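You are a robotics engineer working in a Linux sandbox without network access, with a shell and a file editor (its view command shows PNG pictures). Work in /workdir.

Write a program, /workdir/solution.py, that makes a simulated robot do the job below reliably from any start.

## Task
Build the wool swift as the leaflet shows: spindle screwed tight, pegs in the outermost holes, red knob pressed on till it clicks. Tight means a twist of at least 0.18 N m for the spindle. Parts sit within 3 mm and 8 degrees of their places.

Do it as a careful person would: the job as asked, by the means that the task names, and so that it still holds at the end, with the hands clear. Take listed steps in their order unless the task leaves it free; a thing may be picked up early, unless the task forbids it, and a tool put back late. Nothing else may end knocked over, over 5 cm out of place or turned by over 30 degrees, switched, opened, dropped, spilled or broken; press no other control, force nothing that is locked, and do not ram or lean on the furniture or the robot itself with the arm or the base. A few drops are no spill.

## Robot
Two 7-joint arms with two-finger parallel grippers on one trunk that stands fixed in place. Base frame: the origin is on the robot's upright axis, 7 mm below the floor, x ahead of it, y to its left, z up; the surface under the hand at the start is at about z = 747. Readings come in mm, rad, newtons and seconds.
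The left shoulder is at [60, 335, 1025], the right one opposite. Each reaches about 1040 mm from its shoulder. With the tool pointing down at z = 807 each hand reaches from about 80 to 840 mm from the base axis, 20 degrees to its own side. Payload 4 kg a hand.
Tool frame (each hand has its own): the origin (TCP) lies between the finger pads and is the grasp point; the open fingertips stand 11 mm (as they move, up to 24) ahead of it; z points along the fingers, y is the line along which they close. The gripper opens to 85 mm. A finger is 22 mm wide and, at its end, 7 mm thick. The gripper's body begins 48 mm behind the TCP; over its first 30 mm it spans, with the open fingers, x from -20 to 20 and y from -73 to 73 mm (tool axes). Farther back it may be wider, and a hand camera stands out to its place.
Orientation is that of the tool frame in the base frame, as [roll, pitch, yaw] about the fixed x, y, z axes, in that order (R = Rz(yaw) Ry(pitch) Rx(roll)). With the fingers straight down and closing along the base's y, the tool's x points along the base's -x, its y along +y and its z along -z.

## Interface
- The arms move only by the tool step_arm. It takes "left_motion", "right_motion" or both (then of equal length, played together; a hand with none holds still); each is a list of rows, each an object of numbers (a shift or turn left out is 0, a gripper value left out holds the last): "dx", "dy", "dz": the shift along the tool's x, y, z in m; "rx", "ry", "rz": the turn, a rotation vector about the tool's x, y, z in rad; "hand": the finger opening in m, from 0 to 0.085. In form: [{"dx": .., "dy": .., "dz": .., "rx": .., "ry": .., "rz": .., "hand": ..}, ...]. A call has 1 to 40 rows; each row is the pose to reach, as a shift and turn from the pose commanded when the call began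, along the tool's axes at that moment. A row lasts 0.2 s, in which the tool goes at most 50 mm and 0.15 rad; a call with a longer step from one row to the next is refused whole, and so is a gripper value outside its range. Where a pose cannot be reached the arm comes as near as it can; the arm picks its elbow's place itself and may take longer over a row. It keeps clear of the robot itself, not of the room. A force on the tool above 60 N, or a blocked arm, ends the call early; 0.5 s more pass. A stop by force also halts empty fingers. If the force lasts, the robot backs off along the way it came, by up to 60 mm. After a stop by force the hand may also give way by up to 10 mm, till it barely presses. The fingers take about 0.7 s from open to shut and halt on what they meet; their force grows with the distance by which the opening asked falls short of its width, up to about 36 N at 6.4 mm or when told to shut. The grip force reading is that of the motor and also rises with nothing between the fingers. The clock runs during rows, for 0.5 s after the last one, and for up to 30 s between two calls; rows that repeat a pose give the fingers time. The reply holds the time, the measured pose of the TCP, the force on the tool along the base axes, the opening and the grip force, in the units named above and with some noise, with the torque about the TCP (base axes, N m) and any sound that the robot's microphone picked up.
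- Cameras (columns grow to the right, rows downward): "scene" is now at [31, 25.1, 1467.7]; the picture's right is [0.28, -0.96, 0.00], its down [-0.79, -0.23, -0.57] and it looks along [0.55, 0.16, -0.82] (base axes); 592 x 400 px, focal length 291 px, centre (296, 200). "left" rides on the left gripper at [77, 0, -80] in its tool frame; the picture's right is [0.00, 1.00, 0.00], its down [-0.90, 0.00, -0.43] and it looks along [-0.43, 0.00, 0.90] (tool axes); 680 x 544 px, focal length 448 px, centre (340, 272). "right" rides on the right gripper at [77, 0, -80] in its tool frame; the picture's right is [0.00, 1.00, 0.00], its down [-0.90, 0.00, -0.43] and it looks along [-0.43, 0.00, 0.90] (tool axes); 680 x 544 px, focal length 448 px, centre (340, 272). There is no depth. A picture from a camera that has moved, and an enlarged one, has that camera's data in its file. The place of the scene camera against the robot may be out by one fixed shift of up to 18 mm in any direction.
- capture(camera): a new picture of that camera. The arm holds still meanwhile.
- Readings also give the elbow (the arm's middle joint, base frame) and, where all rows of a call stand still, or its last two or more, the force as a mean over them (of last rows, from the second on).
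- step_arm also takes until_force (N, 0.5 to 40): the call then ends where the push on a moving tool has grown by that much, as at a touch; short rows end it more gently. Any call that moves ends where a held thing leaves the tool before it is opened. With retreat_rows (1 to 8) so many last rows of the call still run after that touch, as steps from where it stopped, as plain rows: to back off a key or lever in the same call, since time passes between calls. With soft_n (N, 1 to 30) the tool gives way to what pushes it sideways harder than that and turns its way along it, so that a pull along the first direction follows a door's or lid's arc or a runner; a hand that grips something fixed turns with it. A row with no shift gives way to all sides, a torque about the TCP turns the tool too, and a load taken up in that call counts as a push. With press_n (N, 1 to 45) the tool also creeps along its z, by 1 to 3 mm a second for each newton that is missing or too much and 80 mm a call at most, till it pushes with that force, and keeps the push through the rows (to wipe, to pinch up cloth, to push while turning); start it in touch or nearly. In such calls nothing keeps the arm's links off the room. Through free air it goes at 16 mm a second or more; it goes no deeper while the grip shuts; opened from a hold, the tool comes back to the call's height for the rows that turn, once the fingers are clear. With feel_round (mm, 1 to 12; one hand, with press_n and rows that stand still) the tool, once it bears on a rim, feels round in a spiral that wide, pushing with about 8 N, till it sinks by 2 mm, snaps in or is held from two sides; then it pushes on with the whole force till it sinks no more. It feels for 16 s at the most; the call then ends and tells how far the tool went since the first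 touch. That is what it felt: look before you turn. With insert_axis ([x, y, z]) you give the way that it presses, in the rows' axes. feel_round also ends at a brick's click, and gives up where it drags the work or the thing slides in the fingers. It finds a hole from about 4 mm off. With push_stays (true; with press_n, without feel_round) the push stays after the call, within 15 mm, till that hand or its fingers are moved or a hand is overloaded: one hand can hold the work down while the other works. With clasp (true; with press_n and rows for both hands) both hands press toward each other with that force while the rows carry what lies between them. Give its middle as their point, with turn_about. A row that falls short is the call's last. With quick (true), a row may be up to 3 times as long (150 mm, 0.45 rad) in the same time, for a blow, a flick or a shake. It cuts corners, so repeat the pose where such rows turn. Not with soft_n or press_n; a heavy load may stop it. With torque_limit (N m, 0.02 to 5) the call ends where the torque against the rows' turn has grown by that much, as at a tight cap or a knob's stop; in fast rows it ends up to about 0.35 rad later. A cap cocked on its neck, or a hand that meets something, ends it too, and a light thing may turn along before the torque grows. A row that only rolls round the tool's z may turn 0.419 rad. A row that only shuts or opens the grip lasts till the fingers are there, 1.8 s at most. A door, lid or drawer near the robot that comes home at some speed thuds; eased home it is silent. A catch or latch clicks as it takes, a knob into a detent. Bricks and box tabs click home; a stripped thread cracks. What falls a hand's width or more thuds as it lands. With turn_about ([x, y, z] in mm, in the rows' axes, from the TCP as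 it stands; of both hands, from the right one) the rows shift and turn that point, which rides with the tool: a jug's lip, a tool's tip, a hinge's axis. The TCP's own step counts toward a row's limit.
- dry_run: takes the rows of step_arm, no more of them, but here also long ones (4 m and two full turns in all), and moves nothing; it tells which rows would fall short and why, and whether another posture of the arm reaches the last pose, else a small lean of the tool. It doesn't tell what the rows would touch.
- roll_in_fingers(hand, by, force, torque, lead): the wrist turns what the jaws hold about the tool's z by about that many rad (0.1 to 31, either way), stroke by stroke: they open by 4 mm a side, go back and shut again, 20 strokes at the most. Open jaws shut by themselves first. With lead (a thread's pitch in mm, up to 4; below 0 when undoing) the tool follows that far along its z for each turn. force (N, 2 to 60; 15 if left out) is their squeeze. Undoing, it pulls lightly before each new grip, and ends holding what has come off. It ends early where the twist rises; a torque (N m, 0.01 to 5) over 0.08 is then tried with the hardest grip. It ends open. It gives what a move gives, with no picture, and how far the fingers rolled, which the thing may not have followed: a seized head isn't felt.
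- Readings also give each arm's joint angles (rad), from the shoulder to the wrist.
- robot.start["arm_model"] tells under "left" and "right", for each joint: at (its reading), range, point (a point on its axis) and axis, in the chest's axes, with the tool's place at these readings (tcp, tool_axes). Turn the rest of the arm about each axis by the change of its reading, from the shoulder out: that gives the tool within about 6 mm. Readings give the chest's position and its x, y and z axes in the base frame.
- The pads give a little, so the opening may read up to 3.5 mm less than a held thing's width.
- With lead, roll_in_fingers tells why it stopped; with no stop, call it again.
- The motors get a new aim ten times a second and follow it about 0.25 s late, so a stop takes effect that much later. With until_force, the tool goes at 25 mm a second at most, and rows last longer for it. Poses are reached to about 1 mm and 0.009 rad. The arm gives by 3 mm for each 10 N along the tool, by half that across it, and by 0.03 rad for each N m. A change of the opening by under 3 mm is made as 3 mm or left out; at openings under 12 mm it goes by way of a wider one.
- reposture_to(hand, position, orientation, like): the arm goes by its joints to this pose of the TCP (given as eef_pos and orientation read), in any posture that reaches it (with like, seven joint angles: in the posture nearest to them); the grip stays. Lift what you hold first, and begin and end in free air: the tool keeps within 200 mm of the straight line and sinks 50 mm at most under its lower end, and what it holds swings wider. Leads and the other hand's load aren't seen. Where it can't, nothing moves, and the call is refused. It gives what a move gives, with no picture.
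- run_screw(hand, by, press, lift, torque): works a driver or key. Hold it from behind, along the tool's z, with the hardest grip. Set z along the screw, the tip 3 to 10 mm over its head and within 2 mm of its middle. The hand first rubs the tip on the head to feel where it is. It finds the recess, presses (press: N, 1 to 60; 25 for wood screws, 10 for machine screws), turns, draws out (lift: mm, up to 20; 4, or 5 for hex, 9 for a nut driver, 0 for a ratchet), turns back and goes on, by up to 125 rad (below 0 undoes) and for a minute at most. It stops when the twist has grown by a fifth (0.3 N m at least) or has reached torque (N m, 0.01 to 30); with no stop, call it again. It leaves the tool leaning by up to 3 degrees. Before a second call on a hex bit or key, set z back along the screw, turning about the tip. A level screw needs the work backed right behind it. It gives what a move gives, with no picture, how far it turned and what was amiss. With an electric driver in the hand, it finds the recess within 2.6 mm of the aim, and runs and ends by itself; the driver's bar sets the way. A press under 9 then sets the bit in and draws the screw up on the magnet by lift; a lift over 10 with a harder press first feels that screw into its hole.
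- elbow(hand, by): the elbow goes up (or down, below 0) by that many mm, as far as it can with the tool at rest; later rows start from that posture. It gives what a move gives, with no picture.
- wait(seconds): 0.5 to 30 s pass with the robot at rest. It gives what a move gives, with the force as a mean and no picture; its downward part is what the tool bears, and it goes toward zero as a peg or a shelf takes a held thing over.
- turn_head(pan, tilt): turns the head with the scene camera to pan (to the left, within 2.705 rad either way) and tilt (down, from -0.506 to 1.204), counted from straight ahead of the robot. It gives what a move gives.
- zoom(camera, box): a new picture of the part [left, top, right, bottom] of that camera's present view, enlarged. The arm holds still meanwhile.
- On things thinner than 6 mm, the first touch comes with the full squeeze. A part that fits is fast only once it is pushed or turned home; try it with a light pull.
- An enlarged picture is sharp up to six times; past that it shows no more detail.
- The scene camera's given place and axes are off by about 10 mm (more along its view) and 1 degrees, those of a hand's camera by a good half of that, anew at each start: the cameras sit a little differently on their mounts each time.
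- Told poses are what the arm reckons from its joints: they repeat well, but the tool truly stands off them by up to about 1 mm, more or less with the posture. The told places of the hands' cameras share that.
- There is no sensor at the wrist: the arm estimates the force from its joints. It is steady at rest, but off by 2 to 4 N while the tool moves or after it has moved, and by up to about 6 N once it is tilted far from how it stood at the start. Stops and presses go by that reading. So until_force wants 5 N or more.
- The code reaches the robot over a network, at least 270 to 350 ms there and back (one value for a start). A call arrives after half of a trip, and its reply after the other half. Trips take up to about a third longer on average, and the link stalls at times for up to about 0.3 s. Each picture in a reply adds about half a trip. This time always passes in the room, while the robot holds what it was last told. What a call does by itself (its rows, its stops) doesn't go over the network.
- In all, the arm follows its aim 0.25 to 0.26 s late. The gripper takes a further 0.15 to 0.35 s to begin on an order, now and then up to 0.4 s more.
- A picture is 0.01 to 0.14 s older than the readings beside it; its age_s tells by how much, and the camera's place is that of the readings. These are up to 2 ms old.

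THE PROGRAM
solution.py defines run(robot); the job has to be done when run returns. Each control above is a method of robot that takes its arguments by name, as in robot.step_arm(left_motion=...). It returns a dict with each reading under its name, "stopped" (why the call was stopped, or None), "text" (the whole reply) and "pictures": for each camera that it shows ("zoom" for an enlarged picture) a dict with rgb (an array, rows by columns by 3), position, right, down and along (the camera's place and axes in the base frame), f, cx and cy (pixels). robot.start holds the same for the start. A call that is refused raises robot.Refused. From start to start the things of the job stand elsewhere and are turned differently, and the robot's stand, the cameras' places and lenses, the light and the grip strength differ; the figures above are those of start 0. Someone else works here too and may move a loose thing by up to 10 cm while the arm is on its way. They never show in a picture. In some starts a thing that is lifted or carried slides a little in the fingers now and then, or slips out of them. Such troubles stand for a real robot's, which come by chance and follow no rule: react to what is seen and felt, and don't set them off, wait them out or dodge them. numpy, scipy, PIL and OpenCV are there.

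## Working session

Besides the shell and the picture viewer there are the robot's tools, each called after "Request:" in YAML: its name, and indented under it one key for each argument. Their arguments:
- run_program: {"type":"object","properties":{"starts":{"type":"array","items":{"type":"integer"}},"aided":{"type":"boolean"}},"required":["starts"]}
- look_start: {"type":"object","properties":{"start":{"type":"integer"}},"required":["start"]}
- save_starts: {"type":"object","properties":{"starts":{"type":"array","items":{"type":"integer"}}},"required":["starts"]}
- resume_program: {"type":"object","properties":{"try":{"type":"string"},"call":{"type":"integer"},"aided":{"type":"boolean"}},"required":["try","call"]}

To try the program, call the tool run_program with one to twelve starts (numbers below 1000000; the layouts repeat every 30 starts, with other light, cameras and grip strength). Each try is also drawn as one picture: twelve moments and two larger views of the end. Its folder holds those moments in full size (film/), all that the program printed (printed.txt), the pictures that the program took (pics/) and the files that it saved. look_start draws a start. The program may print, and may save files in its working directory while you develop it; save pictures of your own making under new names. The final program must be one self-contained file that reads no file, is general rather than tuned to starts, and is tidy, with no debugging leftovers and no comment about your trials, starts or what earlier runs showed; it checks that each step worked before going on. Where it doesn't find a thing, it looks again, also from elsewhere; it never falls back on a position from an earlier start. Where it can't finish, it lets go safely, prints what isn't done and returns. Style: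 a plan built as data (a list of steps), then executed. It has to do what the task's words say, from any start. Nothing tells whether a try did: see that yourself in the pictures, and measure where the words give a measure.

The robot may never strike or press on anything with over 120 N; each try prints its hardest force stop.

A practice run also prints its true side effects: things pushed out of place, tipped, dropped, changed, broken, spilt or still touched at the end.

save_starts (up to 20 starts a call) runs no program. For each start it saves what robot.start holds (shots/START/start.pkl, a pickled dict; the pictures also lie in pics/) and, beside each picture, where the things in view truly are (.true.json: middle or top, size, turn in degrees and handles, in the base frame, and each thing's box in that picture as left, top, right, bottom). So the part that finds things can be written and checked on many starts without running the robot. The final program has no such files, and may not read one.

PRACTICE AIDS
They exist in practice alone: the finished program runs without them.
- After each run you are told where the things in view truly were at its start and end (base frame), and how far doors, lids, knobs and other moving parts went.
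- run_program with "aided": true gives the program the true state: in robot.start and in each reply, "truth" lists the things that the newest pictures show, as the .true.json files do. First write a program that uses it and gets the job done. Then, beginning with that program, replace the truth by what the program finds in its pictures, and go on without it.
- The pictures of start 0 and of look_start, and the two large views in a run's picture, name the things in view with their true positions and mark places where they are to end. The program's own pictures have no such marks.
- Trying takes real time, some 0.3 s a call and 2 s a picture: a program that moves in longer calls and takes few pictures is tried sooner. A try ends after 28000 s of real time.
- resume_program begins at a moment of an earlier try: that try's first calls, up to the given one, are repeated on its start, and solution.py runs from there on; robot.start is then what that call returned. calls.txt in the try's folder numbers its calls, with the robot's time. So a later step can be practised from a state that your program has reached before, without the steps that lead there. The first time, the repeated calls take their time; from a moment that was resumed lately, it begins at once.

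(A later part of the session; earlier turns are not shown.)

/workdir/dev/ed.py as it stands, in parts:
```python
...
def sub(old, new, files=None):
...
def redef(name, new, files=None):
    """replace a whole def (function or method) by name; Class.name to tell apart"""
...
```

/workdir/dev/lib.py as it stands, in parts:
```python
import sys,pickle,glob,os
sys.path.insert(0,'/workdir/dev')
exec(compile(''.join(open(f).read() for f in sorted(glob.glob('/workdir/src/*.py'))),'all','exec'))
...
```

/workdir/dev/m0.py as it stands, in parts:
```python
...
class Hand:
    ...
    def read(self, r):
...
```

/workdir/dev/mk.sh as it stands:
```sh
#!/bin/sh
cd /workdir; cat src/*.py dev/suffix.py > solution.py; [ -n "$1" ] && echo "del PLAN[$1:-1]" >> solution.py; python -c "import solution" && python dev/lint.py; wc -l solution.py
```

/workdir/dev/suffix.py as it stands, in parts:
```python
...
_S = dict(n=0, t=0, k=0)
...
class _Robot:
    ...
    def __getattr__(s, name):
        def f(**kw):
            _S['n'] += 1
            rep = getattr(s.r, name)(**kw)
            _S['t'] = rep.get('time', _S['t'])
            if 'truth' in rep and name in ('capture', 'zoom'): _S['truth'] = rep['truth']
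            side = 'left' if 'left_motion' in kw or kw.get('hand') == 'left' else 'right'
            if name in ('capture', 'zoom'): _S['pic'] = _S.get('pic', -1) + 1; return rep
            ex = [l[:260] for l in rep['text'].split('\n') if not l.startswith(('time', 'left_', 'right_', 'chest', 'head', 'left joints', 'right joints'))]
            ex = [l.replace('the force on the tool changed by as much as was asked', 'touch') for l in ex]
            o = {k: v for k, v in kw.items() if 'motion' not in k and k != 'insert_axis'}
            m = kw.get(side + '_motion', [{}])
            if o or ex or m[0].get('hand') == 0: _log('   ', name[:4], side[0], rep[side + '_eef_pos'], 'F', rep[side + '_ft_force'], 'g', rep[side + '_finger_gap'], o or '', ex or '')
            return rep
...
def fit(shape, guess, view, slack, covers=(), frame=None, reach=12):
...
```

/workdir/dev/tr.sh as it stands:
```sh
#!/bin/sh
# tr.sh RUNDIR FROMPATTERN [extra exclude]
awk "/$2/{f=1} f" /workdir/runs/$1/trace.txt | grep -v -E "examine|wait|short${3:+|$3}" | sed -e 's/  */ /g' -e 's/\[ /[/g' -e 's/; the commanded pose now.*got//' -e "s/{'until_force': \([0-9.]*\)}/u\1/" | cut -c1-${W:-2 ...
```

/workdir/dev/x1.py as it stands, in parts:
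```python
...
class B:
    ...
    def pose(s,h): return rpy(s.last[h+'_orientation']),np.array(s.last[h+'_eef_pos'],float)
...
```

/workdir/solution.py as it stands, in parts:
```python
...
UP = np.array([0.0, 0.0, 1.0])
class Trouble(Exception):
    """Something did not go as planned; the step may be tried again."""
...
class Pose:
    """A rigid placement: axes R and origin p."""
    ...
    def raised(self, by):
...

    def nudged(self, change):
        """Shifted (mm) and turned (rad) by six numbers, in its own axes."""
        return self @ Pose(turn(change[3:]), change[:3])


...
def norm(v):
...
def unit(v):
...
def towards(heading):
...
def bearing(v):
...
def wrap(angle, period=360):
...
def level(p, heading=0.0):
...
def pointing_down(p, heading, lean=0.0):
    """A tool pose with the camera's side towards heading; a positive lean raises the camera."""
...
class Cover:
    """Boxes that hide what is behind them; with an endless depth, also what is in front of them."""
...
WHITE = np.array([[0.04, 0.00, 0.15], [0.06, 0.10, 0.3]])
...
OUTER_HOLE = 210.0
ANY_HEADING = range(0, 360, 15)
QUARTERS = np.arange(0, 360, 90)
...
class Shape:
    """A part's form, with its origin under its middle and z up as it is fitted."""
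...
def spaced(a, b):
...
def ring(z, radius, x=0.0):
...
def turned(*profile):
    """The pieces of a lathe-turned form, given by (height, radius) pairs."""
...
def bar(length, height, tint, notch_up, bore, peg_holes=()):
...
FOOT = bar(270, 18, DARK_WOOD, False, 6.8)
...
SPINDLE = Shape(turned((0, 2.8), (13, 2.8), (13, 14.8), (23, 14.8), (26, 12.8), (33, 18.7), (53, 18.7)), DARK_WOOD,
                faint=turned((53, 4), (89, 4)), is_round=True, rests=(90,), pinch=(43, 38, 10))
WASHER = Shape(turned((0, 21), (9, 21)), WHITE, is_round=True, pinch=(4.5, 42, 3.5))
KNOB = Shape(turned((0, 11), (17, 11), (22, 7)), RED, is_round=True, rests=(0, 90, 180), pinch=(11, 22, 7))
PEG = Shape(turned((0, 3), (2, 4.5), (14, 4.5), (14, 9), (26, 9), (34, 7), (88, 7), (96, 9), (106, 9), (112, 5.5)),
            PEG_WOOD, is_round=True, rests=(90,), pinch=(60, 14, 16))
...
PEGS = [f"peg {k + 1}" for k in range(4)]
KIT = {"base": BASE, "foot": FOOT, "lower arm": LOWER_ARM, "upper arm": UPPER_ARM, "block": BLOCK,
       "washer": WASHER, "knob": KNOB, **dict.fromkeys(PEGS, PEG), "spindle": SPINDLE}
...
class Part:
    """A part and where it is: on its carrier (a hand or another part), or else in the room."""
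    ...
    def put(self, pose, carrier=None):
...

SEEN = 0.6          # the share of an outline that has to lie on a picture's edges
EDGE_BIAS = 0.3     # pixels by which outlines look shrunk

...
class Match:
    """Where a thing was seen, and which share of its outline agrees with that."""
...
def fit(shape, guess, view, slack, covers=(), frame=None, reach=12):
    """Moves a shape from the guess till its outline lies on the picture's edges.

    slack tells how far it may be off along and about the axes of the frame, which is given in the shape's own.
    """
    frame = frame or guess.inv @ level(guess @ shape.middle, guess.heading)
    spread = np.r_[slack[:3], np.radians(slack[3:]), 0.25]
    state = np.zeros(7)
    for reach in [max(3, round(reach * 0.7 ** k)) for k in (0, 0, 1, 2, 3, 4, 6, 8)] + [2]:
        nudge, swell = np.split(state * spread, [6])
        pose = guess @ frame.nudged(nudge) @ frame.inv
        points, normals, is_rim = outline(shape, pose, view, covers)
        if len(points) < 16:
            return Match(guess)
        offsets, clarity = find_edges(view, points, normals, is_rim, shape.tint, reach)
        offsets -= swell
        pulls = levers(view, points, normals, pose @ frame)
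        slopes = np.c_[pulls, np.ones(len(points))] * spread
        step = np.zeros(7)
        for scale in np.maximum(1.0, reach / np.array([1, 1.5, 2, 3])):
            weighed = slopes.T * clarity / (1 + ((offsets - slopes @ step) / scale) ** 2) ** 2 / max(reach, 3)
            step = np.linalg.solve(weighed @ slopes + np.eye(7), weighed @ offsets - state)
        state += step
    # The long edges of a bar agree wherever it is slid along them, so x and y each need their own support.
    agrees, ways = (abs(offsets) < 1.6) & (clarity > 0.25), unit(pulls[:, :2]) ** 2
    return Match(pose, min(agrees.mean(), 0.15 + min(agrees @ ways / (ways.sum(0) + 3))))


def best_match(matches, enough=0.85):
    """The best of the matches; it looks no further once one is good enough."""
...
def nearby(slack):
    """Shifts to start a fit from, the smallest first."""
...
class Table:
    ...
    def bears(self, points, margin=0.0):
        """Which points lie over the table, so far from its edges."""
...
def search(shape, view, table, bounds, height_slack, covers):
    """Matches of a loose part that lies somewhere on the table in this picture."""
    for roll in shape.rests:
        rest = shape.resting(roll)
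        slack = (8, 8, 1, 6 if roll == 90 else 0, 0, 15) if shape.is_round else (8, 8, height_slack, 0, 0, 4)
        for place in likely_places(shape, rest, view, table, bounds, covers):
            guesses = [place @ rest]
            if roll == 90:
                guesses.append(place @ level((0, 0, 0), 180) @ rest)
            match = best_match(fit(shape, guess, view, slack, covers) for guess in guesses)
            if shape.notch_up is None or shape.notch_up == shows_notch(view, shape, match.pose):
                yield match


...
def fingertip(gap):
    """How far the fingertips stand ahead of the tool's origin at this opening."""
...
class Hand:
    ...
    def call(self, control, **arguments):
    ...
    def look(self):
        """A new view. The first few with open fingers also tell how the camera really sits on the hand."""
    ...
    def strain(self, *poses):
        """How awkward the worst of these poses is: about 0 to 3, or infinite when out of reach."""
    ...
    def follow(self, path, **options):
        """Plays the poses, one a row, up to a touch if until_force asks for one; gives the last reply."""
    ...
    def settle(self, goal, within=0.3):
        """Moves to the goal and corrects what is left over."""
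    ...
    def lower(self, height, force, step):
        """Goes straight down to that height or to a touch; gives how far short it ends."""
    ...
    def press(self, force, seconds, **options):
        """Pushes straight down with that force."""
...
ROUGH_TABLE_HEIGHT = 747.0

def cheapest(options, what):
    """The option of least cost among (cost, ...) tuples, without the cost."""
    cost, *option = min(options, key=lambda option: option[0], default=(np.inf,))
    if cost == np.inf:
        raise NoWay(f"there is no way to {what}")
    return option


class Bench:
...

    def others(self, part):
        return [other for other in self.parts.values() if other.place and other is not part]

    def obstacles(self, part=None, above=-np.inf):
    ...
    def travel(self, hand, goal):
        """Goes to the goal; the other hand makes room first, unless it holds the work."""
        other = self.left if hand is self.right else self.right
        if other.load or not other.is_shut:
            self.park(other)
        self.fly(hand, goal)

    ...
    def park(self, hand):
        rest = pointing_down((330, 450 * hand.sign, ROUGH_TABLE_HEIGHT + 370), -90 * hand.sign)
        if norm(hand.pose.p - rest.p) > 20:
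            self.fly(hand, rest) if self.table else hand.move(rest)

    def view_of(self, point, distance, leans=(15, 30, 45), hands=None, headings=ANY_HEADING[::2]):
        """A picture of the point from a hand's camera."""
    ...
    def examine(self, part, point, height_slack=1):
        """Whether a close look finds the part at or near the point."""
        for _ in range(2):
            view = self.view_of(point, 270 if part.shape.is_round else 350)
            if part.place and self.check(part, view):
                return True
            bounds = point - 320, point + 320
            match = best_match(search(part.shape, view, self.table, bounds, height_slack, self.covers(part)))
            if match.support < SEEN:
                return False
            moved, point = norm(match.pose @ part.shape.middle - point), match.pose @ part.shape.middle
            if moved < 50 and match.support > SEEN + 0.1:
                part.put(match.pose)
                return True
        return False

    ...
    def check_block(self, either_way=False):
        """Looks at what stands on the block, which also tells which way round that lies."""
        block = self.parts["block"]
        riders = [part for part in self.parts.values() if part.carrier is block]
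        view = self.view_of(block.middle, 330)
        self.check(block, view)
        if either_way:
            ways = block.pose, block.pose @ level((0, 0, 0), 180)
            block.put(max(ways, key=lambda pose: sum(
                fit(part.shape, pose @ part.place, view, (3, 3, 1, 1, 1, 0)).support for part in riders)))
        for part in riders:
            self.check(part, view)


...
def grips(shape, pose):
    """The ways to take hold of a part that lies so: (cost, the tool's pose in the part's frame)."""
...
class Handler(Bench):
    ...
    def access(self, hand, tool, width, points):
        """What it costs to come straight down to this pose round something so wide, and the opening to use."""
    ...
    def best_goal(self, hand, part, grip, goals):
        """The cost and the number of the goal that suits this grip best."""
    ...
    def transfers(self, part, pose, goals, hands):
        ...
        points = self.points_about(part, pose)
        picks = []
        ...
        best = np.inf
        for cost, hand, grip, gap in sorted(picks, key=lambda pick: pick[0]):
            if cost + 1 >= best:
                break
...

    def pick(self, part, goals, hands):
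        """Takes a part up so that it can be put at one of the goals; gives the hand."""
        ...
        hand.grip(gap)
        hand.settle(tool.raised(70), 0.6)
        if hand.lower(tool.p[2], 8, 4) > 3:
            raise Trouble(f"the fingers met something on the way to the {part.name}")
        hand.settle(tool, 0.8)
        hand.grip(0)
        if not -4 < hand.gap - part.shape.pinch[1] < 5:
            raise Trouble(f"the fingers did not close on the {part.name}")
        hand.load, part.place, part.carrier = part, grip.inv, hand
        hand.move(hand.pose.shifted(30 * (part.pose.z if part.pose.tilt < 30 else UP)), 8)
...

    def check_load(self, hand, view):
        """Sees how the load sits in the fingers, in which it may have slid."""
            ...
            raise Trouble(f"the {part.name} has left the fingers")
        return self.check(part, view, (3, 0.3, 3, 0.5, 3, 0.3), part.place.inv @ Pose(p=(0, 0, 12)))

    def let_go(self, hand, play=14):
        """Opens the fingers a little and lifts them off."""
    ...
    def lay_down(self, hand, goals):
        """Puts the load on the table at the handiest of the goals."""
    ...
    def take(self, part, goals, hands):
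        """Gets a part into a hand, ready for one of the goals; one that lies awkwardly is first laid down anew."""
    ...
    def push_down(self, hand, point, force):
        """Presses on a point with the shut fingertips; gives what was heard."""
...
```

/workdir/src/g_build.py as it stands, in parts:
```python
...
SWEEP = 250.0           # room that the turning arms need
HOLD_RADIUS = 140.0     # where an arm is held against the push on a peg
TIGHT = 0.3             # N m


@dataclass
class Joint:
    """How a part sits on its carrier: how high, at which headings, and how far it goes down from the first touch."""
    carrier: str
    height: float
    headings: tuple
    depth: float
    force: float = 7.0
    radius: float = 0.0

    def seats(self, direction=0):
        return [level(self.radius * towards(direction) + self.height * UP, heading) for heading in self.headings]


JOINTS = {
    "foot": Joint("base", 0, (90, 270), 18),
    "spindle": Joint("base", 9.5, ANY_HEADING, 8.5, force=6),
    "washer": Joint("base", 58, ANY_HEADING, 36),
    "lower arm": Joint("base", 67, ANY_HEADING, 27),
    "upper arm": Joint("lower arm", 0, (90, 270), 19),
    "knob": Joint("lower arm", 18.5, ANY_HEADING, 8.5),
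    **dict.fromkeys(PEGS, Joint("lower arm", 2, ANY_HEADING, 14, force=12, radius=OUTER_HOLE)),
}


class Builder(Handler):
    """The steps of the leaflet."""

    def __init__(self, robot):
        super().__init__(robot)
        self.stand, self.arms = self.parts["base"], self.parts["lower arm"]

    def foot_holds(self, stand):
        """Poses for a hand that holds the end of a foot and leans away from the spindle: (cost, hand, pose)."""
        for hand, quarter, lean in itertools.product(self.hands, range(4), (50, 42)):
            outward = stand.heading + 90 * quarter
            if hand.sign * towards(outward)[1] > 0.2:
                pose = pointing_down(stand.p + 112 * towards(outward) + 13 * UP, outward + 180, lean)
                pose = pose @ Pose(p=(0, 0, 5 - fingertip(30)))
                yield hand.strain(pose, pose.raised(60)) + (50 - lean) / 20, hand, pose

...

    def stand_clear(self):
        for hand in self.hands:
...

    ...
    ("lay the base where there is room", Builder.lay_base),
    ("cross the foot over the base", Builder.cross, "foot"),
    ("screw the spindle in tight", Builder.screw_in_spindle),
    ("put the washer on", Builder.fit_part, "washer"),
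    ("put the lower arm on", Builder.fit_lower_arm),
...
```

```bash
cd /workdir && cat > tmp/e.py <<'EOF'
import sys; sys.path.insert(0,'/workdir/dev')
from ed import *
redef('crossed','')
sub('WASHER = Shape(turned((0, 21), (9, 21)), WHITE, is_round','WASHER = Shape(turned((0, 21), (9, 21)), WHITE, [ring(9, 4.8)], is_round')
sub('''SEEN = 0.6          # the share of an outline that has to lie on a picture's edges
''','''FOUND = 0.6         # the share of an outline that has to lie on a picture's edges
STILL_THERE = 0.45  # the same, for a thing that is seen where it should be
''')
for f in ('e_bench',):
    t=open(f'/workdir/src/{f}.py').read().replace('SEEN','FOUND'); open(f'/workdir/src/{f}.py','w').write(t)
sub('np.radians(slack[3:]), 0.25]','np.radians(slack[3:]), 1 if shape.is_round else 0.25]')
sub('''    # The long edges of a bar agree wherever it is slid along them, so x and y each need their own support.
    agrees, ways = (abs(offsets) < 1.6) & (clarity > 0.25), unit(pulls[:, :2]) ** 2
    return Match(pose, min(agrees.mean(), 0.15 + min(agrees @ ways / (ways.sum(0) + 3))))''',
'''    # A bar's long edges agree wherever it is slid along them, so a loose x or y needs support of its own.
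    agrees, ways = (abs(offsets) < 1.6) & (clarity > 0.25), unit(pulls[:, :2])[:, spread[:2] > 1] ** 2
    return Match(pose, (0.15 + agrees @ ways / (ways.sum(0) + 3)).min(initial=agrees.mean()))''')
redef('Bench.check','''
    def check(self, part, view, slack=None, frame=None, needed=STILL_THERE):
        """Whether the view shows the part about where it should be; if so, its place is brought up to date."""
        guess, covers = part.pose, self.covers(part)
        if not part.carrier:
            guess = guess if guess.tilt > 3 else level(guess.p, guess.heading)
            guess = guess.raised(self.table.height - (guess @ part.shape.corners)[:, 2].min())
        if slack is None and not part.shape.is_round:
            slack = (3, 4, 0.7, 0.3, 1, 5) if part.carrier else (4, 4, 0.5, 0, 0, 3)
        elif slack is None and guess.tilt > 45:
            slack = (3, 3, 0.5, 5, 0, 5)
        elif slack is None and part.shape is PEG:
            # It may lean in its hole, and its lower half mirrors the block too well to be seen.
            slack, frame = (1, 1, 0.5, 5, 5, 0), Pose(p=(0, 0, 8))
            covers.append(Cover(guess, np.array([[(-60, -60, 49), (60, 60, 50)]])))
        slack = slack or (3, 3, 0.3, 0, 0, 0)
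        match = best_match(fit(part.shape, guess @ Pose(p=shift), view, slack, covers, frame)
                           for shift in nearby(slack) @ (frame or Pose()).R.T)
        if match.support >= needed:
            part.put(match.pose, part.carrier)
        return match.support >= needed
''')
sub('if part.place and self.check(part, view):','if part.place and self.check(part, view, needed=FOUND):')
sub('pointing_down((330, 450 * hand.sign, ROUGH_TABLE_HEIGHT + 370)','pointing_down((420, 500 * hand.sign, ROUGH_TABLE_HEIGHT + 290)')
sub('part.place.inv @ Pose(p=(0, 0, 12)))','part.place.inv @ Pose(p=(0, 0, 12)), FOUND)')
t=open('/workdir/src/g_build.py').read()
a=t.index('@dataclass\nclass Joint'); b=t.index('    def stand_clear')
t=t[:a]+'''@dataclass
class Joint:
    """How a part sits on its carrier: how high, at which headings, and how far it goes down from the first touch."""
    carriers: list
    height: float
    headings: tuple
    depth: float
    force: float = 7.0
    offsets: tuple = (0.0,)


JOINTS = {
    "foot": Joint(["base"], 0, (90, 270), 18),
    "spindle": Joint(["base"], 9.5, ANY_HEADING, 8.5, force=6),
    "washer": Joint(["base"], 58, ANY_HEADING, 36),
    "lower arm": Joint(["base"], 67, ANY_HEADING, 27),
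    "upper arm": Joint(["lower arm"], 0, (90, 270), 19),
    "knob": Joint(["lower arm"], 18.5, ANY_HEADING, 8.5),
    **dict.fromkeys(PEGS, Joint(["lower arm", "upper arm"], 2, ANY_HEADING, 14, 12, (OUTER_HOLE, -OUTER_HOLE))),
}
MATES = {"base": "foot", "lower arm": "upper arm"}


class Builder(Handler):
    """The steps of the leaflet."""

    def __init__(self, robot):
        super().__init__(robot)
        self.base, self.lower_arm = self.parts["base"], self.parts["lower arm"]

    def foot_holds(self, foot, points):
        """The ways to hold an end of a foot that lies so, leaning away from the spindle: (cost, hand, grip, opening)."""
        for hand, outward, lean in itertools.product(self.hands, (0, 180), (-30, -40, 52)):
            grip = pointing_down(112 * towards(outward) + 13 * UP, outward + 180 * (lean > 0), lean)
            grip = grip @ Pose(p=(0, 0, 5 - fingertip(30)))
            if hand.sign * towards(foot.heading + outward)[1] > 0.2:
                effort, gap = self.access(hand, foot @ grip, 30, points)
                yield effort, hand, grip, gap

    def choose_site(self):
        """Where the swift can stand on bare table and turn freely, in easy reach of both hands."""
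        points = self.obstacles(self.base)
        anything = KDTree(points[:, :2])
        tall = KDTree(points[points[:, 2] > self.table.height + 55, :2])
        feet = np.array([r * towards(heading) for heading in QUARTERS for r in (0, 35, 70, 100, 130)])
        sites = []
        for x, y, heading in itertools.product(range(380, 700, 15), range(-150, 300, 15), range(0, 90, 15)):
            site = level((x, y, self.table.height), heading)
            if self.table.bears(site @ feet, 20).all():
                room, sweep = anything.query((site @ feet)[:, :2])[0].min(), tall.query((x, y))[0]
                cost = (norm(np.array([x - 520, y - 60]) / 150) ** 2 + (max(0, 75 - room) / 25) ** 3
                        + (max(0, SWEEP + 30 - sweep) / 25) ** 3 + (not self.table.bears(site @ feet, 40).all()))
                sites.append((cost, site))
        return cheapest([(cost + hold[0], site) for cost, site in sorted(sites, key=first)[:150] for heading in (0, 90)
                         for hold in self.foot_holds(site.spun(heading), points)], "stand the swift")[0]

    def lay_base(self):
        site = self.choose_site()
        goals = [site.spun(heading) for heading in QUARTERS]
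        self.lay_down(self.take(self.base, goals, self.hands), goals)
        if norm(self.base.pose.p - site.p) > 12:
            raise Trouble("the base did not stay where it was put")

    def check_hub(self, under, view, needed=STILL_THERE):
        """Looks for the middle of a bar. Crossed bars have some play, so each tells where it lies along the other."""
        over = self.parts[MATES[under.name]]
        if over.carrier is not under:
            return self.check(under, view, needed=needed)
        slack = (0, 4, 0.5, 0, 1 if under.carrier else 0, 4)
        if not all([self.check(bar, view, slack, needed=needed) for bar in (under, over)]):
            return False
        under.place = under.place @ Pose(p=over.place.p * (1, 0, 0))
        over.place.p *= UP
        return True

    def check_seat(self, seat, view, needed=STILL_THERE):
        if seat.shape is PEG:
            return self.check(seat.carrier, view, needed=needed)
        return self.check_hub(seat.carrier, view, needed)

    def seats(self, name):
        """The places where a part belongs, each as a part that sits there."""
        joint = JOINTS[name]
        return [Part(name, KIT[name], level((offset, 0, joint.height), heading), self.parts[carrier])
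                for carrier in joint.carriers for offset in joint.offsets for heading in joint.headings]

    def misfit(self, part):
        """How far a part is off the nearest of its seats, sideways and upwards, and that seat."""
        marks = [(0, 0, 0), (0, 0, 25) if part.shape.is_round else (25, 0, 0)]
        return min(((norm(off[:, :2]).mean(), off[0, 2], seat) for seat in self.seats(part.name)
                    for off in [seat.pose.inv @ part.pose @ marks - marks]), key=first)

    def mount(self, name, seats=None, hands=None):
        """Takes a part, lines it up over its seat by eye, and lowers it there by feel."""
        part, joint = self.parts[name], JOINTS[name]
        aside, proud, seat = self.misfit(part)
        if part.carrier in self.hands or aside > 4 or not -6 < proud < joint.depth - 3:
            seats = seats or self.seats(name)
            goals = [seat.pose for seat in seats]
            hand = self.take(part, goals, hands or self.hands)
            seat = seats[cheapest([self.best_goal(hand, part, part.place.inv, goals)], f"fit the {name}")[0]]
            self.insert(hand, seat, joint)
            self.let_go(hand)
        part.put(part.pose, seat.carrier)

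    def insert(self, hand, seat, joint):
        part = hand.load

        def tool(lift):
            return (seat.pose @ part.place.inv).raised(lift)

        self.travel(hand, tool(joint.depth + 35) @ Pose(p=(0, 0, 0) if part.shape.is_round else (55, 45, 0)))
        view = hand.look()
        self.check_load(hand, view)
        if not self.check_seat(seat, view):
            raise Trouble(f"the seat of the {part.name} is not where it was")
        hand.settle(tool(joint.depth + 14), 1)
        view = hand.look()
        self.check_load(hand, view)
        self.check_seat(seat, view, needed=0.8)
        hand.settle(tool(joint.depth + 5))
        hand.lower(tool(-4).p[2], joint.force, 1.5)
        if hand.pose.p[2] > tool(joint.depth - 5).p[2]:
            hand.press(joint.force + 2, 1, feel_round=4)
            hand.lower(tool(-4).p[2], joint.force, 1.5)
        if part.shape is PEG:
            hand.press(joint.force + 2, 2)
        if hand.pose.p[2] > tool(min(joint.depth - 4, 8)).p[2]:
            raise Trouble(f"the {part.name} did not go down")

    def measure(self, part, hand):
        """How far a fitted part stands proud of its seat, by a slanting look at it and its carrier."""
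        _, proud, seat = self.misfit(part)
        bars = seat.carrier if part.shape.is_round else part
        distance = 240 if part.shape is PEG else 320
        view = self.view_of(part.middle, distance, (-30, -20, -10), [hand], bars.pose.heading + 45 + QUARTERS)
        part.put(part.pose)
        if self.check_seat(seat, view):
            part.put(level(seat.pose.p + proud * UP, part.pose.heading), seat.carrier)
            slack = (0.4, 0.4, 4, 1.5, 1.5, 0) if part.shape.is_round else (0.5, 0.5, 4, 0.5, 3, 3)
            if self.check(part, view, slack, Pose()):
                return self.misfit(part)[1]
        part.put(part.pose)
        raise Trouble(f"the {part.name} is not seen in its place")

    def fit_part(self, name, seats=None, hands=None):
        """Puts a part on, looks whether it is right down, and presses on it till it is."""
        self.mount(name, seats, hands)
        part = self.parts[name]
        for force in (12, 22, 35, None):
            if self.measure(part, self.right) < 1.8:
                part.place = level(self.misfit(part)[2].place.p, part.place.heading)
                return
            if force:
                spot = 0 if part.shape in (PEG, FOOT) else 19
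                self.push_down(self.right, part.pose @ (spot, 0, part.shape.size[2]), force)
        part.put(part.pose)
        raise Trouble(f"the {name} stands proud")

    def hold(self, hand, part, grip, gap, width):
        """Takes hold of something that is to stay on the swift, going by a look at this part."""
        self.travel(hand, (part.pose @ grip).raised(90))
        hand.grip(85)
        if not self.check(part, hand.look()):
            raise Trouble(f"the {part.name} is not where it was")
        hand.grip(gap)
        self.close_on(hand, part.pose @ grip, width)

    def screw_in_spindle(self):
        """One hand holds a foot while the other turns the spindle till it is tight."""
        spindle = self.parts["spindle"]
        self.mount("spindle")
        points = self.obstacles()
        holder, grip, gap, foot = cheapest([(*hold, foot) for foot in (self.base, self.parts["foot"])
                                            for hold in self.foot_holds(foot.pose, points)], "hold the base")
        self.hold(holder, foot, grip, gap, 30)
        driver, seat = self.other(holder), self.seats("spindle")[0]
        grip, = cheapest([(driver.strain(seat.pose @ grip) + cost, grip) for cost, grip in grips(SPINDLE, seat.pose)],
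                         "turn the spindle")
        self.travel(driver, (seat.pose @ grip).raised(90))
        driver.grip(85)
        if not self.check_seat(seat, driver.look()):
            raise Trouble("the base is not where it was")
        driver.grip(60)
        self.close_on(driver, (seat.pose @ grip).raised(-1), SPINDLE.pinch[1])
        for _ in range(4):
            reply = driver.call("roll_in_fingers", hand=driver.side, by=18, force=15, torque=TIGHT, lead=1.0)
            if reply["stopped"]:
                break
        for hand in (driver, holder):
            self.let_go(hand)
        spindle.put(seat.pose.raised(-THREAD), self.base)
        if self.measure(spindle, driver) > 2 - THREAD or "rose to the torque" not in reply["text"]:
            raise Trouble("the spindle is not tight")
        spindle.put(seat.pose.raised(-THREAD), self.base)

    def fit_lower_arm(self):
        """It goes on pointing so that the upper arm can still be lifted off the table."""
        seats = self.seats("lower arm")
        waiting = KDTree(self.parts["upper arm"].skin[:, :2])
        room = [min(120, waiting.query(seat.skin[:, :2])[0].min()) for seat in seats]
        self.fit_part("lower arm", [seat for seat, gap in zip(seats, room) if gap > max(room) - 10])

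    def click_on_knob(self):
        knob = self.parts["knob"]
        self.mount("knob")
        self.measure(knob, self.right)
        if not any(self.push_down(self.right, knob.pose @ (0, 0, 22), force) for force in (35, 45)):
            raise Trouble("the knob did not click")

    def turn_arms(self, holes, empty):
        """The left hand takes the arm opposite an empty hole, brings it to its own side, midway between two feet,
        and keeps hold of it. Gives that hole."""
        hand, arms = self.left, self.lower_arm

        def options():
            points = self.obstacles(above=arms.pose.p[2])
            for hole, end, flip in itertools.product(holes, self.base.pose.heading + 45 + QUARTERS, (0, 180)):
                grip = pointing_down((-HOLD_RADIUS * np.sign(hole.place.p[0]), 0, fingertip(30) - 2), flip)
                angle, arm = wrap(end - bearing(arms.pose.p - hole.pose.p)), hole.carrier.pose
                if abs(wrap(end - 90)) < 62 and (hole in empty or abs(angle) > 45):
                    effort, gap = self.access(hand, arm @ grip, 30, points)
                    effort += hand.strain(*(arm.spun(a) @ grip for a in spaced(0, angle)))
                    yield effort + abs(angle) / 60 + 100 * (hole not in empty), hole, grip, gap, end

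        for _ in range(3):
            hole, grip, gap, end = cheapest(options(), "hold an arm")
            self.hold(hand, hole.carrier, grip, gap, 30)
            hub, angle = level(arms.pose.p), wrap(end - bearing(arms.pose.p - hole.pose.p))
            turns = [hub.spun(a) @ hub.inv for a in np.linspace(0, angle, int(abs(angle) / 4) + 2)]
            hand.follow([each @ hand.pose for each in turns + turns[-1:]])
            arms.put(turns[-1] @ arms.pose, self.base)
            if hole in empty:
                return hole
            self.let_go(hand)
        raise Trouble("no empty hole could be brought round")

    def fit_peg(self, name):
        """The right hand pushes a peg in while the left holds the other end of that arm."""
        seats = self.seats(name)
        holes = seats[::len(ANY_HEADING)]
        taken = np.array([self.parts[other].pose.p for other in PEGS if other != name])
        hole = self.turn_arms(holes, [hole for hole in holes if norm(taken - hole.pose.p).min() > 20])
        self.fit_part(name, [seat for seat in seats if norm(seat.pose.p - hole.pose.p) < 1], [self.right])
        self.let_go(self.left)

'''+t[b:]
t=t.replace('TIGHT = 0.3 ','THREAD = 4.5            # how far the spindle screws down\nTIGHT = 0.3 ')
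t=t.replace('Builder.cross,','Builder.fit_part,')
open('/workdir/src/g_build.py','w').write(t)
sub('''    def nudged(self''','''    def spun(self, angle):
        return self @ level((0, 0, 0), angle)

    def nudged(self''')
sub('''def cheapest(options, what):''','''def first(option):
    return option[0]


def cheapest(options, what):''')
sub('min(options, key=lambda option: option[0], default','min(options, key=first, default')
sub('sorted(picks, key=lambda pick: pick[0])','sorted(picks, key=first)')
sub('''    def others(self, part):''','''    def other(self, hand):
        return self.left if hand is self.right else self.right

    def others(self, part):''')
sub('other = self.left if hand is self.right else self.right\n        if other','other = self.other(hand)\n        if other')
sub('block.pose @ level((0, 0, 0), 180)','block.pose.spun(180)')
sub('place @ level((0, 0, 0), 180) @ rest','place.spun(180) @ rest')
sub('''        hand.settle(tool.raised(70), 0.6)
        if hand.lower(tool.p[2], 8, 4) > 3:
            raise Trouble(f"the fingers met something on the way to the {part.name}")
        hand.settle(tool, 0.8)
        hand.grip(0)
        if not -4 < hand.gap - part.shape.pinch[1] < 5:
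            raise Trouble(f"the fingers did not close on the {part.name}")
''','''        self.close_on(hand, tool, part.shape.pinch[1])
''')
sub('''    def pick(self, part, goals, hands):''','''    def close_on(self, hand, tool, width):
        """Comes straight down to the pose and shuts the fingers on something so wide."""
        hand.settle(tool.raised(hand.pose.p[2] - tool.p[2]), 0.6)
        if hand.lower(tool.p[2], 8, 4) > 3:
            raise Trouble(f"the {hand.side} fingers met something on their way down")
        hand.settle(tool, 0.5)
        hand.grip(0)
        if not -4 < hand.gap - width < 5:
            raise Trouble(f"the {hand.side} fingers did not close on the part")

    def pick(self, part, goals, hands):''')
t=open('/workdir/dev/suffix.py').read()
t=t.replace("            ex = [l[:260]","            print(_S['n'], name, side[0], *np.round(np.degrees(rep[side + '_joint angles'])).astype(int), '|', *np.round(rep[side + '_eef_pos']).astype(int), '|', *np.round(rep[side + '_elbow']).astype(int), file=open('joints.txt', 'a'))\n            ex = [l[:260]")
open('/workdir/dev/suffix.py','w').write(t)
EOF
python tmp/e.py && sh dev/mk.sh && echo "ATTEMPTS = 2" >> solution.py
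```

```text
long 1067
1428 solution.py
```

Request:
run_program:
  starts: [2,5,8,13]
  aided: true

```text
start 2: the program ran to its end; ended at 786 s after 306 calls; force stops 0; side effects: none; picture: runs/021_start2/film.png
truly, at the start (base frame, mm): swift base middle [556.0, 1.0, 741.0], turned 79.0 degrees; cross foot middle [450.0, 122.0, 741.0], turned -87.0 degrees; thick washer middle [514.0, -332.0, 757.0], turned 167.0 degrees; swift arm middle [674.0, 11.0, 740.0], turned 86.0 degrees; swift arm middle [696.0, 312.0, 740.0], turned -16.0 degrees; skein peg middle [450.0, -251.0, 794.0], turned 167.0 degrees; skein peg middle [499.0, -262.0, 794.0], turned 167.0 degrees; skein peg middle [548.0, -273.0, 794.0], turned 167.0 degrees; skein peg middle [597.0, -284.0, 794.0], turned 167.0 degrees; spindle middle [617.0, -467.0, 751.0], turned 120.0 degrees; red knob middle [579.0, -347.0, 763.0], turned -103.0 degrees; drilled block middle [516.0, -301.0, 745.0], turned -103.0 degrees; leaflet middle [847.0, -22.0, 865.0], turned -97.0 degrees
truly, at the end (base frame, mm): swift base middle [511.0, -14.0, 741.0], turned 105.0 degrees; cross foot middle [511.0, -14.0, 741.0], turned 14.0 degrees; thick washer middle [511.0, -14.0, 795.0], turned -60.0 degrees; swift arm middle [511.0, -14.0, 807.0], turned 59.0 degrees; swift arm middle [511.0, -13.0, 807.0], turned -30.0 degrees; skein peg middle [690.0, -119.0, 858.0], turned -165.0 degrees; skein peg middle [499.0, -262.0, 794.0], turned 167.0 degrees; skein peg middle [548.0, -273.0, 794.0], turned 167.0 degrees; skein peg middle [597.0, -284.0, 794.0], turned 167.0 degrees; spindle middle [511.0, -14.0, 782.0], turned -152.0 degrees; red knob middle [511.0, -14.0, 827.0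], turned 90.0 degrees; drilled block middle [516.0, -301.0, 745.0], turned -103.0 degrees
push peg 1 into an outermost hole: there is no way to look there
push peg 1 into an outermost hole: there is no way to look there
Not done: push peg 1 into an outermost hole; push peg 2 into an outermost hole; push peg 3 into an outermost hole; push peg 4 into an outermost hole; stand clear

start 5: the program ran to its end; ended at 1119 s after 451 calls; force stops 0; side effects: none; picture: runs/021_start5/film.png
truly, at the start (base frame, mm): swift base middle [393.0, 34.0, 748.0], turned 58.0 degrees; cross foot middle [611.0, 176.0, 748.0], turned 135.0 degrees; thick washer middle [546.0, -377.0, 763.0], turned 152.0 degrees; swift arm middle [594.0, 349.0, 747.0], turned -5.0 degrees; swift arm middle [555.0, 435.0, 747.0], turned -3.0 degrees; skein peg middle [505.0, -282.0, 801.0], turned 152.0 degrees; skein peg middle [550.0, -305.0, 801.0], turned 152.0 degrees; skein peg middle [594.0, -328.0, 801.0], turned 152.0 degrees; skein peg middle [638.0, -352.0, 801.0], turned 152.0 degrees; spindle middle [426.0, -365.0, 759.0], turned 119.0 degrees; red knob middle [605.0, -408.0, 770.0], turned -118.0 degrees; drilled block middle [555.0, -348.0, 752.0], turned -118.0 degrees
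truly, at the end (base frame, mm): swift base middle [482.0, 45.0, 748.0], turned -1.0 degrees; cross foot middle [482.0, 45.0, 748.0], turned 91.0 degrees; thick washer middle [482.0, 46.0, 801.0], turned -61.0 degrees; swift arm middle [482.0, 46.0, 814.0], turned 134.0 degrees; swift arm middle [482.0, 46.0, 814.0], turned -135.0 degrees; skein peg middle [338.0, 197.0, 864.0], turned 29.0 degrees; skein peg middle [631.0, 193.0, 864.0], turned 46.0 degrees; skein peg middle [331.0, -99.0, 864.0], turned 120.0 degrees; skein peg middle [625.0, -106.0, 864.0], turned -166.0 degrees; spindle middle [482.0, 45.0, 788.0], turned 170.0 degrees; red knob middle [482.0, 45.0, 834.0], turned 59.0 degrees; drilled block middle [555.0, -348.0, 752.0], turned -117.0 degrees
The swift is built.

start 8: the program ran to its end; ended at 344 s after 156 calls; force stops 0; side effects: none; picture: runs/021_start8/film.png
truly, at the start (base frame, mm): swift base middle [485.0, -110.0, 752.0], turned 7.0 degrees; cross foot middle [438.0, 86.0, 752.0], turned 42.0 degrees; thick washer middle [523.0, -386.0, 768.0], turned -172.0 degrees; swift arm middle [628.0, 272.0, 751.0], turned 6.0 degrees; swift arm middle [548.0, 378.0, 751.0], turned -8.0 degrees; skein peg middle [434.0, -333.0, 805.0], turned -172.0 degrees; skein peg middle [484.0, -326.0, 805.0], turned -172.0 degrees; skein peg middle [533.0, -318.0, 805.0], turned -172.0 degrees; skein peg middle [583.0, -311.0, 805.0], turned -172.0 degrees; spindle middle [273.0, -163.0, 762.0], turned 130.0 degrees; red knob middle [589.0, -376.0, 774.0], turned -82.0 degrees; drilled block middle [514.0, -357.0, 756.0], turned -82.0 degrees; wool ball middle [744.0, -551.0, 773.0], turned -133.0 degrees
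truly, at the end (base frame, mm): swift base middle [485.0, -71.0, 752.0], turned 0.0 degrees; cross foot middle [485.0, -71.0, 752.0], turned 90.0 degrees; thick washer middle [523.0, -386.0, 768.0], turned -172.0 degrees; swift arm middle [628.0, 272.0, 751.0], turned 6.0 degrees; swift arm middle [548.0, 378.0, 751.0], turned -8.0 degrees; skein peg middle [434.0, -333.0, 805.0], turned -172.0 degrees; skein peg middle [484.0, -326.0, 805.0], turned -172.0 degrees; skein peg middle [533.0, -318.0, 805.0], turned -172.0 degrees; skein peg middle [583.0, -311.0, 805.0], turned -172.0 degrees; spindle middle [485.0, -71.0, 797.0], turned 93.0 degrees; red knob middle [589.0, -376.0, 774.0], turned -82.0 degrees; drilled block middle [514.0, -357.0, 756.0], turned -82.0 degrees; wool ball middle [744.0, -551.0, 773.0], turned -133.0 degrees
screw the spindle in tight: the base is not where it was
screw the spindle in tight: the spindle is not where it was
Not done: screw the spindle in tight; put the washer on; put the lower arm on; cross the upper arm over it; press the knob on till it clicks; push peg 1 into an outermost hole; push peg 2 into an outermost hole; push peg 3 into an outermost hole; push peg 4 into an outermost hole; stand clear

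start 13: the program ran to its end; ended at 572 s after 264 calls; force stops 0; side effects: none; picture: runs/021_start13/film.png
truly, at the start (base frame, mm): swift base middle [482.0, 123.0, 748.0], turned 78.0 degrees; cross foot middle [709.0, 254.0, 748.0], turned -12.0 degrees; thick washer middle [575.0, -356.0, 764.0], turned -153.0 degrees; swift arm middle [600.0, 440.0, 747.0], turned 176.0 degrees; swift arm middle [575.0, 360.0, 747.0], turned 4.0 degrees; skein peg middle [474.0, -333.0, 801.0], turned -153.0 degrees; skein peg middle [519.0, -311.0, 801.0], turned -153.0 degrees; skein peg middle [564.0, -289.0, 801.0], turned -153.0 degrees; skein peg middle [609.0, -266.0, 801.0], turned -153.0 degrees; spindle middle [537.0, -126.0, 758.0], turned 121.0 degrees; red knob middle [635.0, -326.0, 770.0], turned -63.0 degrees; drilled block middle [557.0, -331.0, 752.0], turned -63.0 degrees; leaflet middle [811.0, -49.0, 872.0], turned -77.0 degrees
truly, at the end (base frame, mm): swift base middle [440.0, 105.0, 748.0], turned 135.0 degrees; cross foot middle [440.0, 104.0, 748.0], turned -135.0 degrees; thick washer middle [575.0, -356.0, 764.0], turned -153.0 degrees; swift arm middle [600.0, 440.0, 747.0], turned 176.0 degrees; swift arm middle [575.0, 360.0, 747.0], turned 4.0 degrees; skein peg middle [474.0, -333.0, 801.0], turned -153.0 degrees; skein peg middle [519.0, -311.0, 801.0], turned -153.0 degrees; skein peg middle [564.0, -289.0, 801.0], turned -153.0 degrees; skein peg middle [609.0, -266.0, 801.0], turned -153.0 degrees; spindle middle [440.0, 105.0, 793.0], turned 61.0 degrees; red knob middle [635.0, -326.0, 770.0], turned -63.0 degrees; drilled block middle [557.0, -331.0, 752.0], turned -63.0 degrees
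lay the base where there is room: the left hand was stopped: stopped in row 5 (left hand): the held thing left the tool; the commanded pose is now the measured one
cross the foot over the base: the foot stands proud
screw the spindle in tight: the right hand fell short
screw the spindle in tight: the spindle is not where it was
Not done: screw the spindle in tight; put the washer on; put the lower arm on; cross the upper arm over it; press the knob on till it clicks; push peg 1 into an outermost hole; push peg 2 into an outermost hole; push peg 3 into an outermost hole; push peg 4 into an outermost hole; stand clear
```

```bash
cd /workdir && ls runs/021_start5/film | tail -4; W=210 dev/tr.sh 021_start8 "insert spindle" "see (peg|knob|washer|block|lower|upper)" | head -30; echo; W=210 dev/tr.sh 021_start13 "STEP lay" "see (peg|knob|washer|block|lower|upper)" | grep -E "TROUBLE|MEASURE|left the tool|reach|see foot|see base" | head -50; grep -c . runs/021_start13/joints.txt
```

```text
08_649s.png
09_899s.png
10_1002s.png
11_1119s.png
108 234 insert spindle
110 240 see spindle HELD FAIL 0.51 [487.1 -74.6 793.6] h90.4 t2.5 d [-0.7 -0.2 1.8] [0.1 2.4 -0. ] ERR [7.1 -0.4 -2. ]
110 240 see base ok 1.00 [485.7 -74.6 742.6] h0.0 t0.0 d [0. -0. 0.2] [0. 0. -0.3] ERR [0.7 0.4 -0.4]
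110 240 see foot ok 1.00 [488.1 -74.6 741.1] h90.0 t0.0 d [2.4 0. -1.5] [0. 0. -0.2] ERR [3.1 0.4 -1.9]
112 242 see spindle HELD FAIL 0.42 [488. -74.3 774.8] h89.8 t0.7 d [-0.1 -0.1 -0.5] [0.1 0.5 -0. ] ERR [3.5 0.6 -0.7]
112 242 see base ok 1.00 [488.1 -74.7 742.5] h0.0 t0.0 d [0. -0.1 -0. ] [0. 0. 0.] ERR [3.1 0.3 -0.5]
112 242 see foot ok 1.00 [490.6 -74.7 740.2] h89.8 t0.0 d [2.5 -0. -0.9] [0. 0. -0.2] ERR [5.6 0.3 -2.8]
117 251 step l [481.6, -75.1, 811.9] F [0.4, -0.6, -0.5] g 37.6 u6 ["stopped in row 7 (left hand): touch"]
118 252 step l [481.4, -75.1, 811.9] F [-0.1, -1.0, -0.5] g 37.6 u6 ["stopped in row 3 (left hand): touch"]
119 259 step l [479.5, -71.2, 803.4] F [0.3, 0.0, -2.6] g 37.6 {'press_n': 8, 'feel_round': 4} ['the left tool went since the first touch: [-1.9, 3.9, -8.6]', 'stopped in row 5 (left hand): it sank and bears ag
120 261 step l [479.5, -71.2, 803.4] F [0.6, 0.0, -2.3] g 37.6 u6 ["stopped in row 3 (left hand): touch"]
120 261 inserted [479.5 -71.2 803.4] h-179.7 t44.8 [4.2 -0.7]
126 277 see foot ok 0.99 [485.2 -72.6 740.6] h90.0 t1.2 d [-5.4 2. 0.4] [1.2 -0. 0.2] ERR [0.2 -1.8 -2.4]
129 286 step l [484.5, 50.8, 770.0] F [0.4, -1.7, 0.1] g 52.0 u8 
132 290 step l [485.5, 50.7, 770.4] F [0.8, -1.9, 0.1] g 30.0 
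134 294 see base ok 0.63 [490.6 -71.7 742.5] h-0.0 t0.0 d [-0. 2.9 0. ] [0. 0. -0.] ERR [5.6 -0.7 -0.5]
134 294 see foot FAIL 0.43 [484.9 -69.7 740.5] h89.5 t1.2 d [-0.3 -0. -0. ] [0. 0. -0.5] ERR [-0.1 1.1 -2.5]
134 294 TROUBLE the base is not where it was
142 311 see base ok 1.00 [485.9 -71.3 742.6] h-0.1 t0.0 d [-4.6 0.4 0.1] [0. 0. -0.1] ERR [0.9 -0.3 -0.4]
153 335 pick spindle
155 339 see spindle FAIL 0.00 [479.2 -63.2 751.5] h90.2 t0.2 d [-4.5 4.5 0. ] [0. 0. 0.] ERR [-5.6 7.7 -1. ]
155 339 TROUBLE the spindle is not where it was
156 344 END cpu 28

49 102 see base ok 1.00 [481.7 123.4 738.4] h77.7 t0.0 d [-1.3 0. -0.2] [0. 0. -0.3] ERR [-0.3 0.4 -0.6]
58 121 step l [454.5, 144.4, 797.1] F [0.3, 1.8, 0.7] g 0.0 ['stopped in row 5 (left hand): the held thing left the tool; the commanded pose is now the measured one']
58 121 TROUBLE the left hand was stopped: stopped in row 5 (left hand): the held thing left the tool; the commanded pose is now the measured one
65 132 see base ok 1.00 [473. 118.2 738.9] h84.8 t0.0 d [9.6 7.6 -32.3] [-0.3 -0.2 -20. ] ERR [0. -1.8 -0.1]
67 136 see foot ok 1.00 [710. 252.8 738.9] h168.0 t0.0 d [0.3 0.2 -0. ] [0. 0. -0.] ERR [1. -1.2 -0.1]
83 170 see base ok 1.00 [472.6 119.6 738.4] h84.7 t0.0 d [-0.4 1.4 -0.4] [0. 0. -0.1] ERR [-0.4 -0.4 -0.6]
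92 188 see base HELD ok 0.98 [439.5 104.8 774.2] h135.2 t0.5 d [-0.4 -0. -0. ] [-0.1 -0. -0.2] ERR [-0.4 -0.2 -0.8]
97 197 see base ok 0.96 [440.2 104.3 738.6] h135.2 t0.0 d [-0.2 -1.4 0.2] [-0.4 0.2 -0.1] ERR [-0.8 -0.7 -0.4]
100 202 see foot ok 1.00 [709.4 252.9 738.7] h168.0 t0.0 d [-0.7 0.1 -0.2] [0. 0. 0.] ERR [0.4 -1.1 -0.3]
109 219 see foot HELD FAIL 0.18 [511.4 112. 791.5] h-135.6 t0.7 d [0.8 0.2 0.7] [0. -0.1 0.1] 
109 219 see base ok 0.83 [440.6 104.8 739.1] h135.3 t0.0 d [0.3 0.5 0.4] [0. 0. 0.2] ERR [-0.4 -0.2 0.1]
111 222 see foot HELD FAIL 0.21 [441.1 104.2 770. ] h-134.5 t0.4 d [0.5 0.2 0.8] [-0. 0.2 0.1] 
111 222 see base FAIL 0.21 [443.1 101.8 737.9] h135.1 t0.0 d [2.5 -2.9 -1.2] [0. 0. -0.2] ERR [2.1 -3.2 -1.1]
122 249 see base ok 0.95 [439.3 103.5 738.6] h135.7 t0.0 d [-1.3 -1.2 -0.5] [0. 0. 0.3] ERR [-1.7 -1.5 -0.4]
122 249 see foot ok 0.57 [439.1 103.8 746.6] h-135.8 t1.2 d [-0.2 0.2 -0.4] [-0.9 0.7 -1.4] 
122 249 MEASURE foot [0.6 8. ]
131 275 see base ok 0.90 [441. 104. 738.5] h135.4 t0.0 d [1.8 0.5 -0.1] [0. 0. -0.3] ERR [0. -1. -0.5]
131 275 see foot ok 0.56 [441. 104.1 746.1] h-132.9 t1.4 d [0. 0. -0.4] [-0.9 1.1 3. ] 
131 275 MEASURE foot [0.4 7.5]
140 300 see base ok 0.97 [439.6 103.7 738.5] h135.7 t0.0 d [-1.4 -0.4 0. ] [0. 0. 0.3] ERR [-1.4 -1.3 -0.5]
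140 300 see foot ok 0.58 [439.4 103.9 746.5] h-135.3 t1.9 d [-0.2 0.2 0.4] [-1.5 1.2 -2.4] 
140 300 MEASURE foot [0.5 8. ]
149 326 see base ok 0.94 [441.3 104.7 738.5] h135.4 t0.0 d [1.7 1.1 -0.1] [0. 0. -0.3] ERR [0.3 -0.3 -0.5]
149 326 see foot ok 0.56 [441.4 104.7 746.1] h-132.8 t1.4 d [0.1 -0.1 -0.4] [-0.9 1. 2.4] 
149 326 MEASURE foot [0.5 7.6]
149 326 TROUBLE the foot stands proud
153 334 see base ok 1.00 [442.1 104.6 738.8] h135.4 t0.0 d [0.8 -0.1 0.4] [0. 0. 0.] ERR [1.1 -0.4 -0.2]
155 336 see foot FAIL 0.18 [443.8 106.8 739. ] h-134.3 t0.0 d [2.4 2.2 -7.1] [0.9 -1. -1.4] 
157 340 see foot FAIL 0.19 [439.5 102. 739. ] h-134.3 t0.0 d [-1.9 -2.6 -7.1] [0.9 -1. -1.4] 
167 357 see foot FAIL 0.21 [440.8 104.4 739.1] h-134.7 t0.0 d [-0.6 -0.2 -7. ] [0.9 -1. -1.8] 
182 388 see foot ok 0.50 [479.6 145.8 739.4] h45.2 t0.0 d [0.1 2.2 0.4] [0. 0. -0.1] ERR [-0.4 0.8 -5.6]
191 409 see foot HELD ok 1.00 [513.8 111.8 797.1] h-134.2 t2.2 d [0.9 -0.6 -5.5] [-0. 2.4 -0.5] ERR [0.5 -0.4 0.1]
191 409 see base ok 0.84 [440.6 105.4 739.1] h135.4 t0.0 d [-1.4 0.8 0.2] [0. 0. -0.] ERR [-0.4 -0.6 0.1]
194 414 see foot HELD ok 0.94 [440.7 104.1 771.2] h-134.7 t0.2 d [-0.4 0. 0.4] [0. 0.2 0. ] ERR [-0.3 -0.9 0.2]
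194 414 see base FAIL 0.17 [435.4 109.1 737.2] h135.2 t0.0 d [-5.2 3.7 -1.9] [0. 0. -0.2] ERR [-5.6 3.1 -1.8]
206 443 see base ok 0.99 [439.3 104. 738.5] h135.7 t0.0 d [-1.4 -1.4 -0.5] [0. 0. 0.3] ERR [-1.7 -1. -0.5]
206 443 see foot ok 0.99 [439. 104.2 737.8] h-134.1 t0.2 d [-0.3 0.2 -2.3] [-0.2 -0. 0.4] ERR [-2. -0.8 -1.2]
206 443 MEASURE foot [0.3 -0.7]
215 464 see base ok 0.92 [440. 104.7 739.2] h135.3 t0.0 d [0.7 0.7 0.6] [0. 0. -0.3] ERR [-1. -0.3 0.2]
215 464 see foot ok 0.80 [444.1 100.7 738.7] h-131.7 t0.0 d [4.2 -4.1 -0.4] [0. 0. 2.7] ERR [3.1 -4.3 -0.3]
218 468 see base FAIL 0.74 [444. 100.5 738.9] h135.5 t0.0 d [-0.1 -0.1 -0.3] [0. 0. 0.1] ERR [3. -4.5 -0.1]
218 468 see foot FAIL 0.52 [444. 100.7 738.7] h-131.4 t0.0 d [-0.1 0.1 -0. ] [0. 0. 0.4] ERR [3. -4.3 -0.3]
233 503 see foot ok 0.93 [439.5 104. 738.9] h-135.1 t0.3 d [-4.6 3.3 0.1] [0.2 -0.2 -3.3] ERR [-0.5 -1.1 -0.1]
247 535 see base ok 1.00 [441.1 103.9 738.9] h134.8 t0.0 d [-3. 3.3 -0.2] [0. 0. -0.5] ERR [1.1 -1.1 -0.1]
262 567 TROUBLE the spindle is not where it was
198
```

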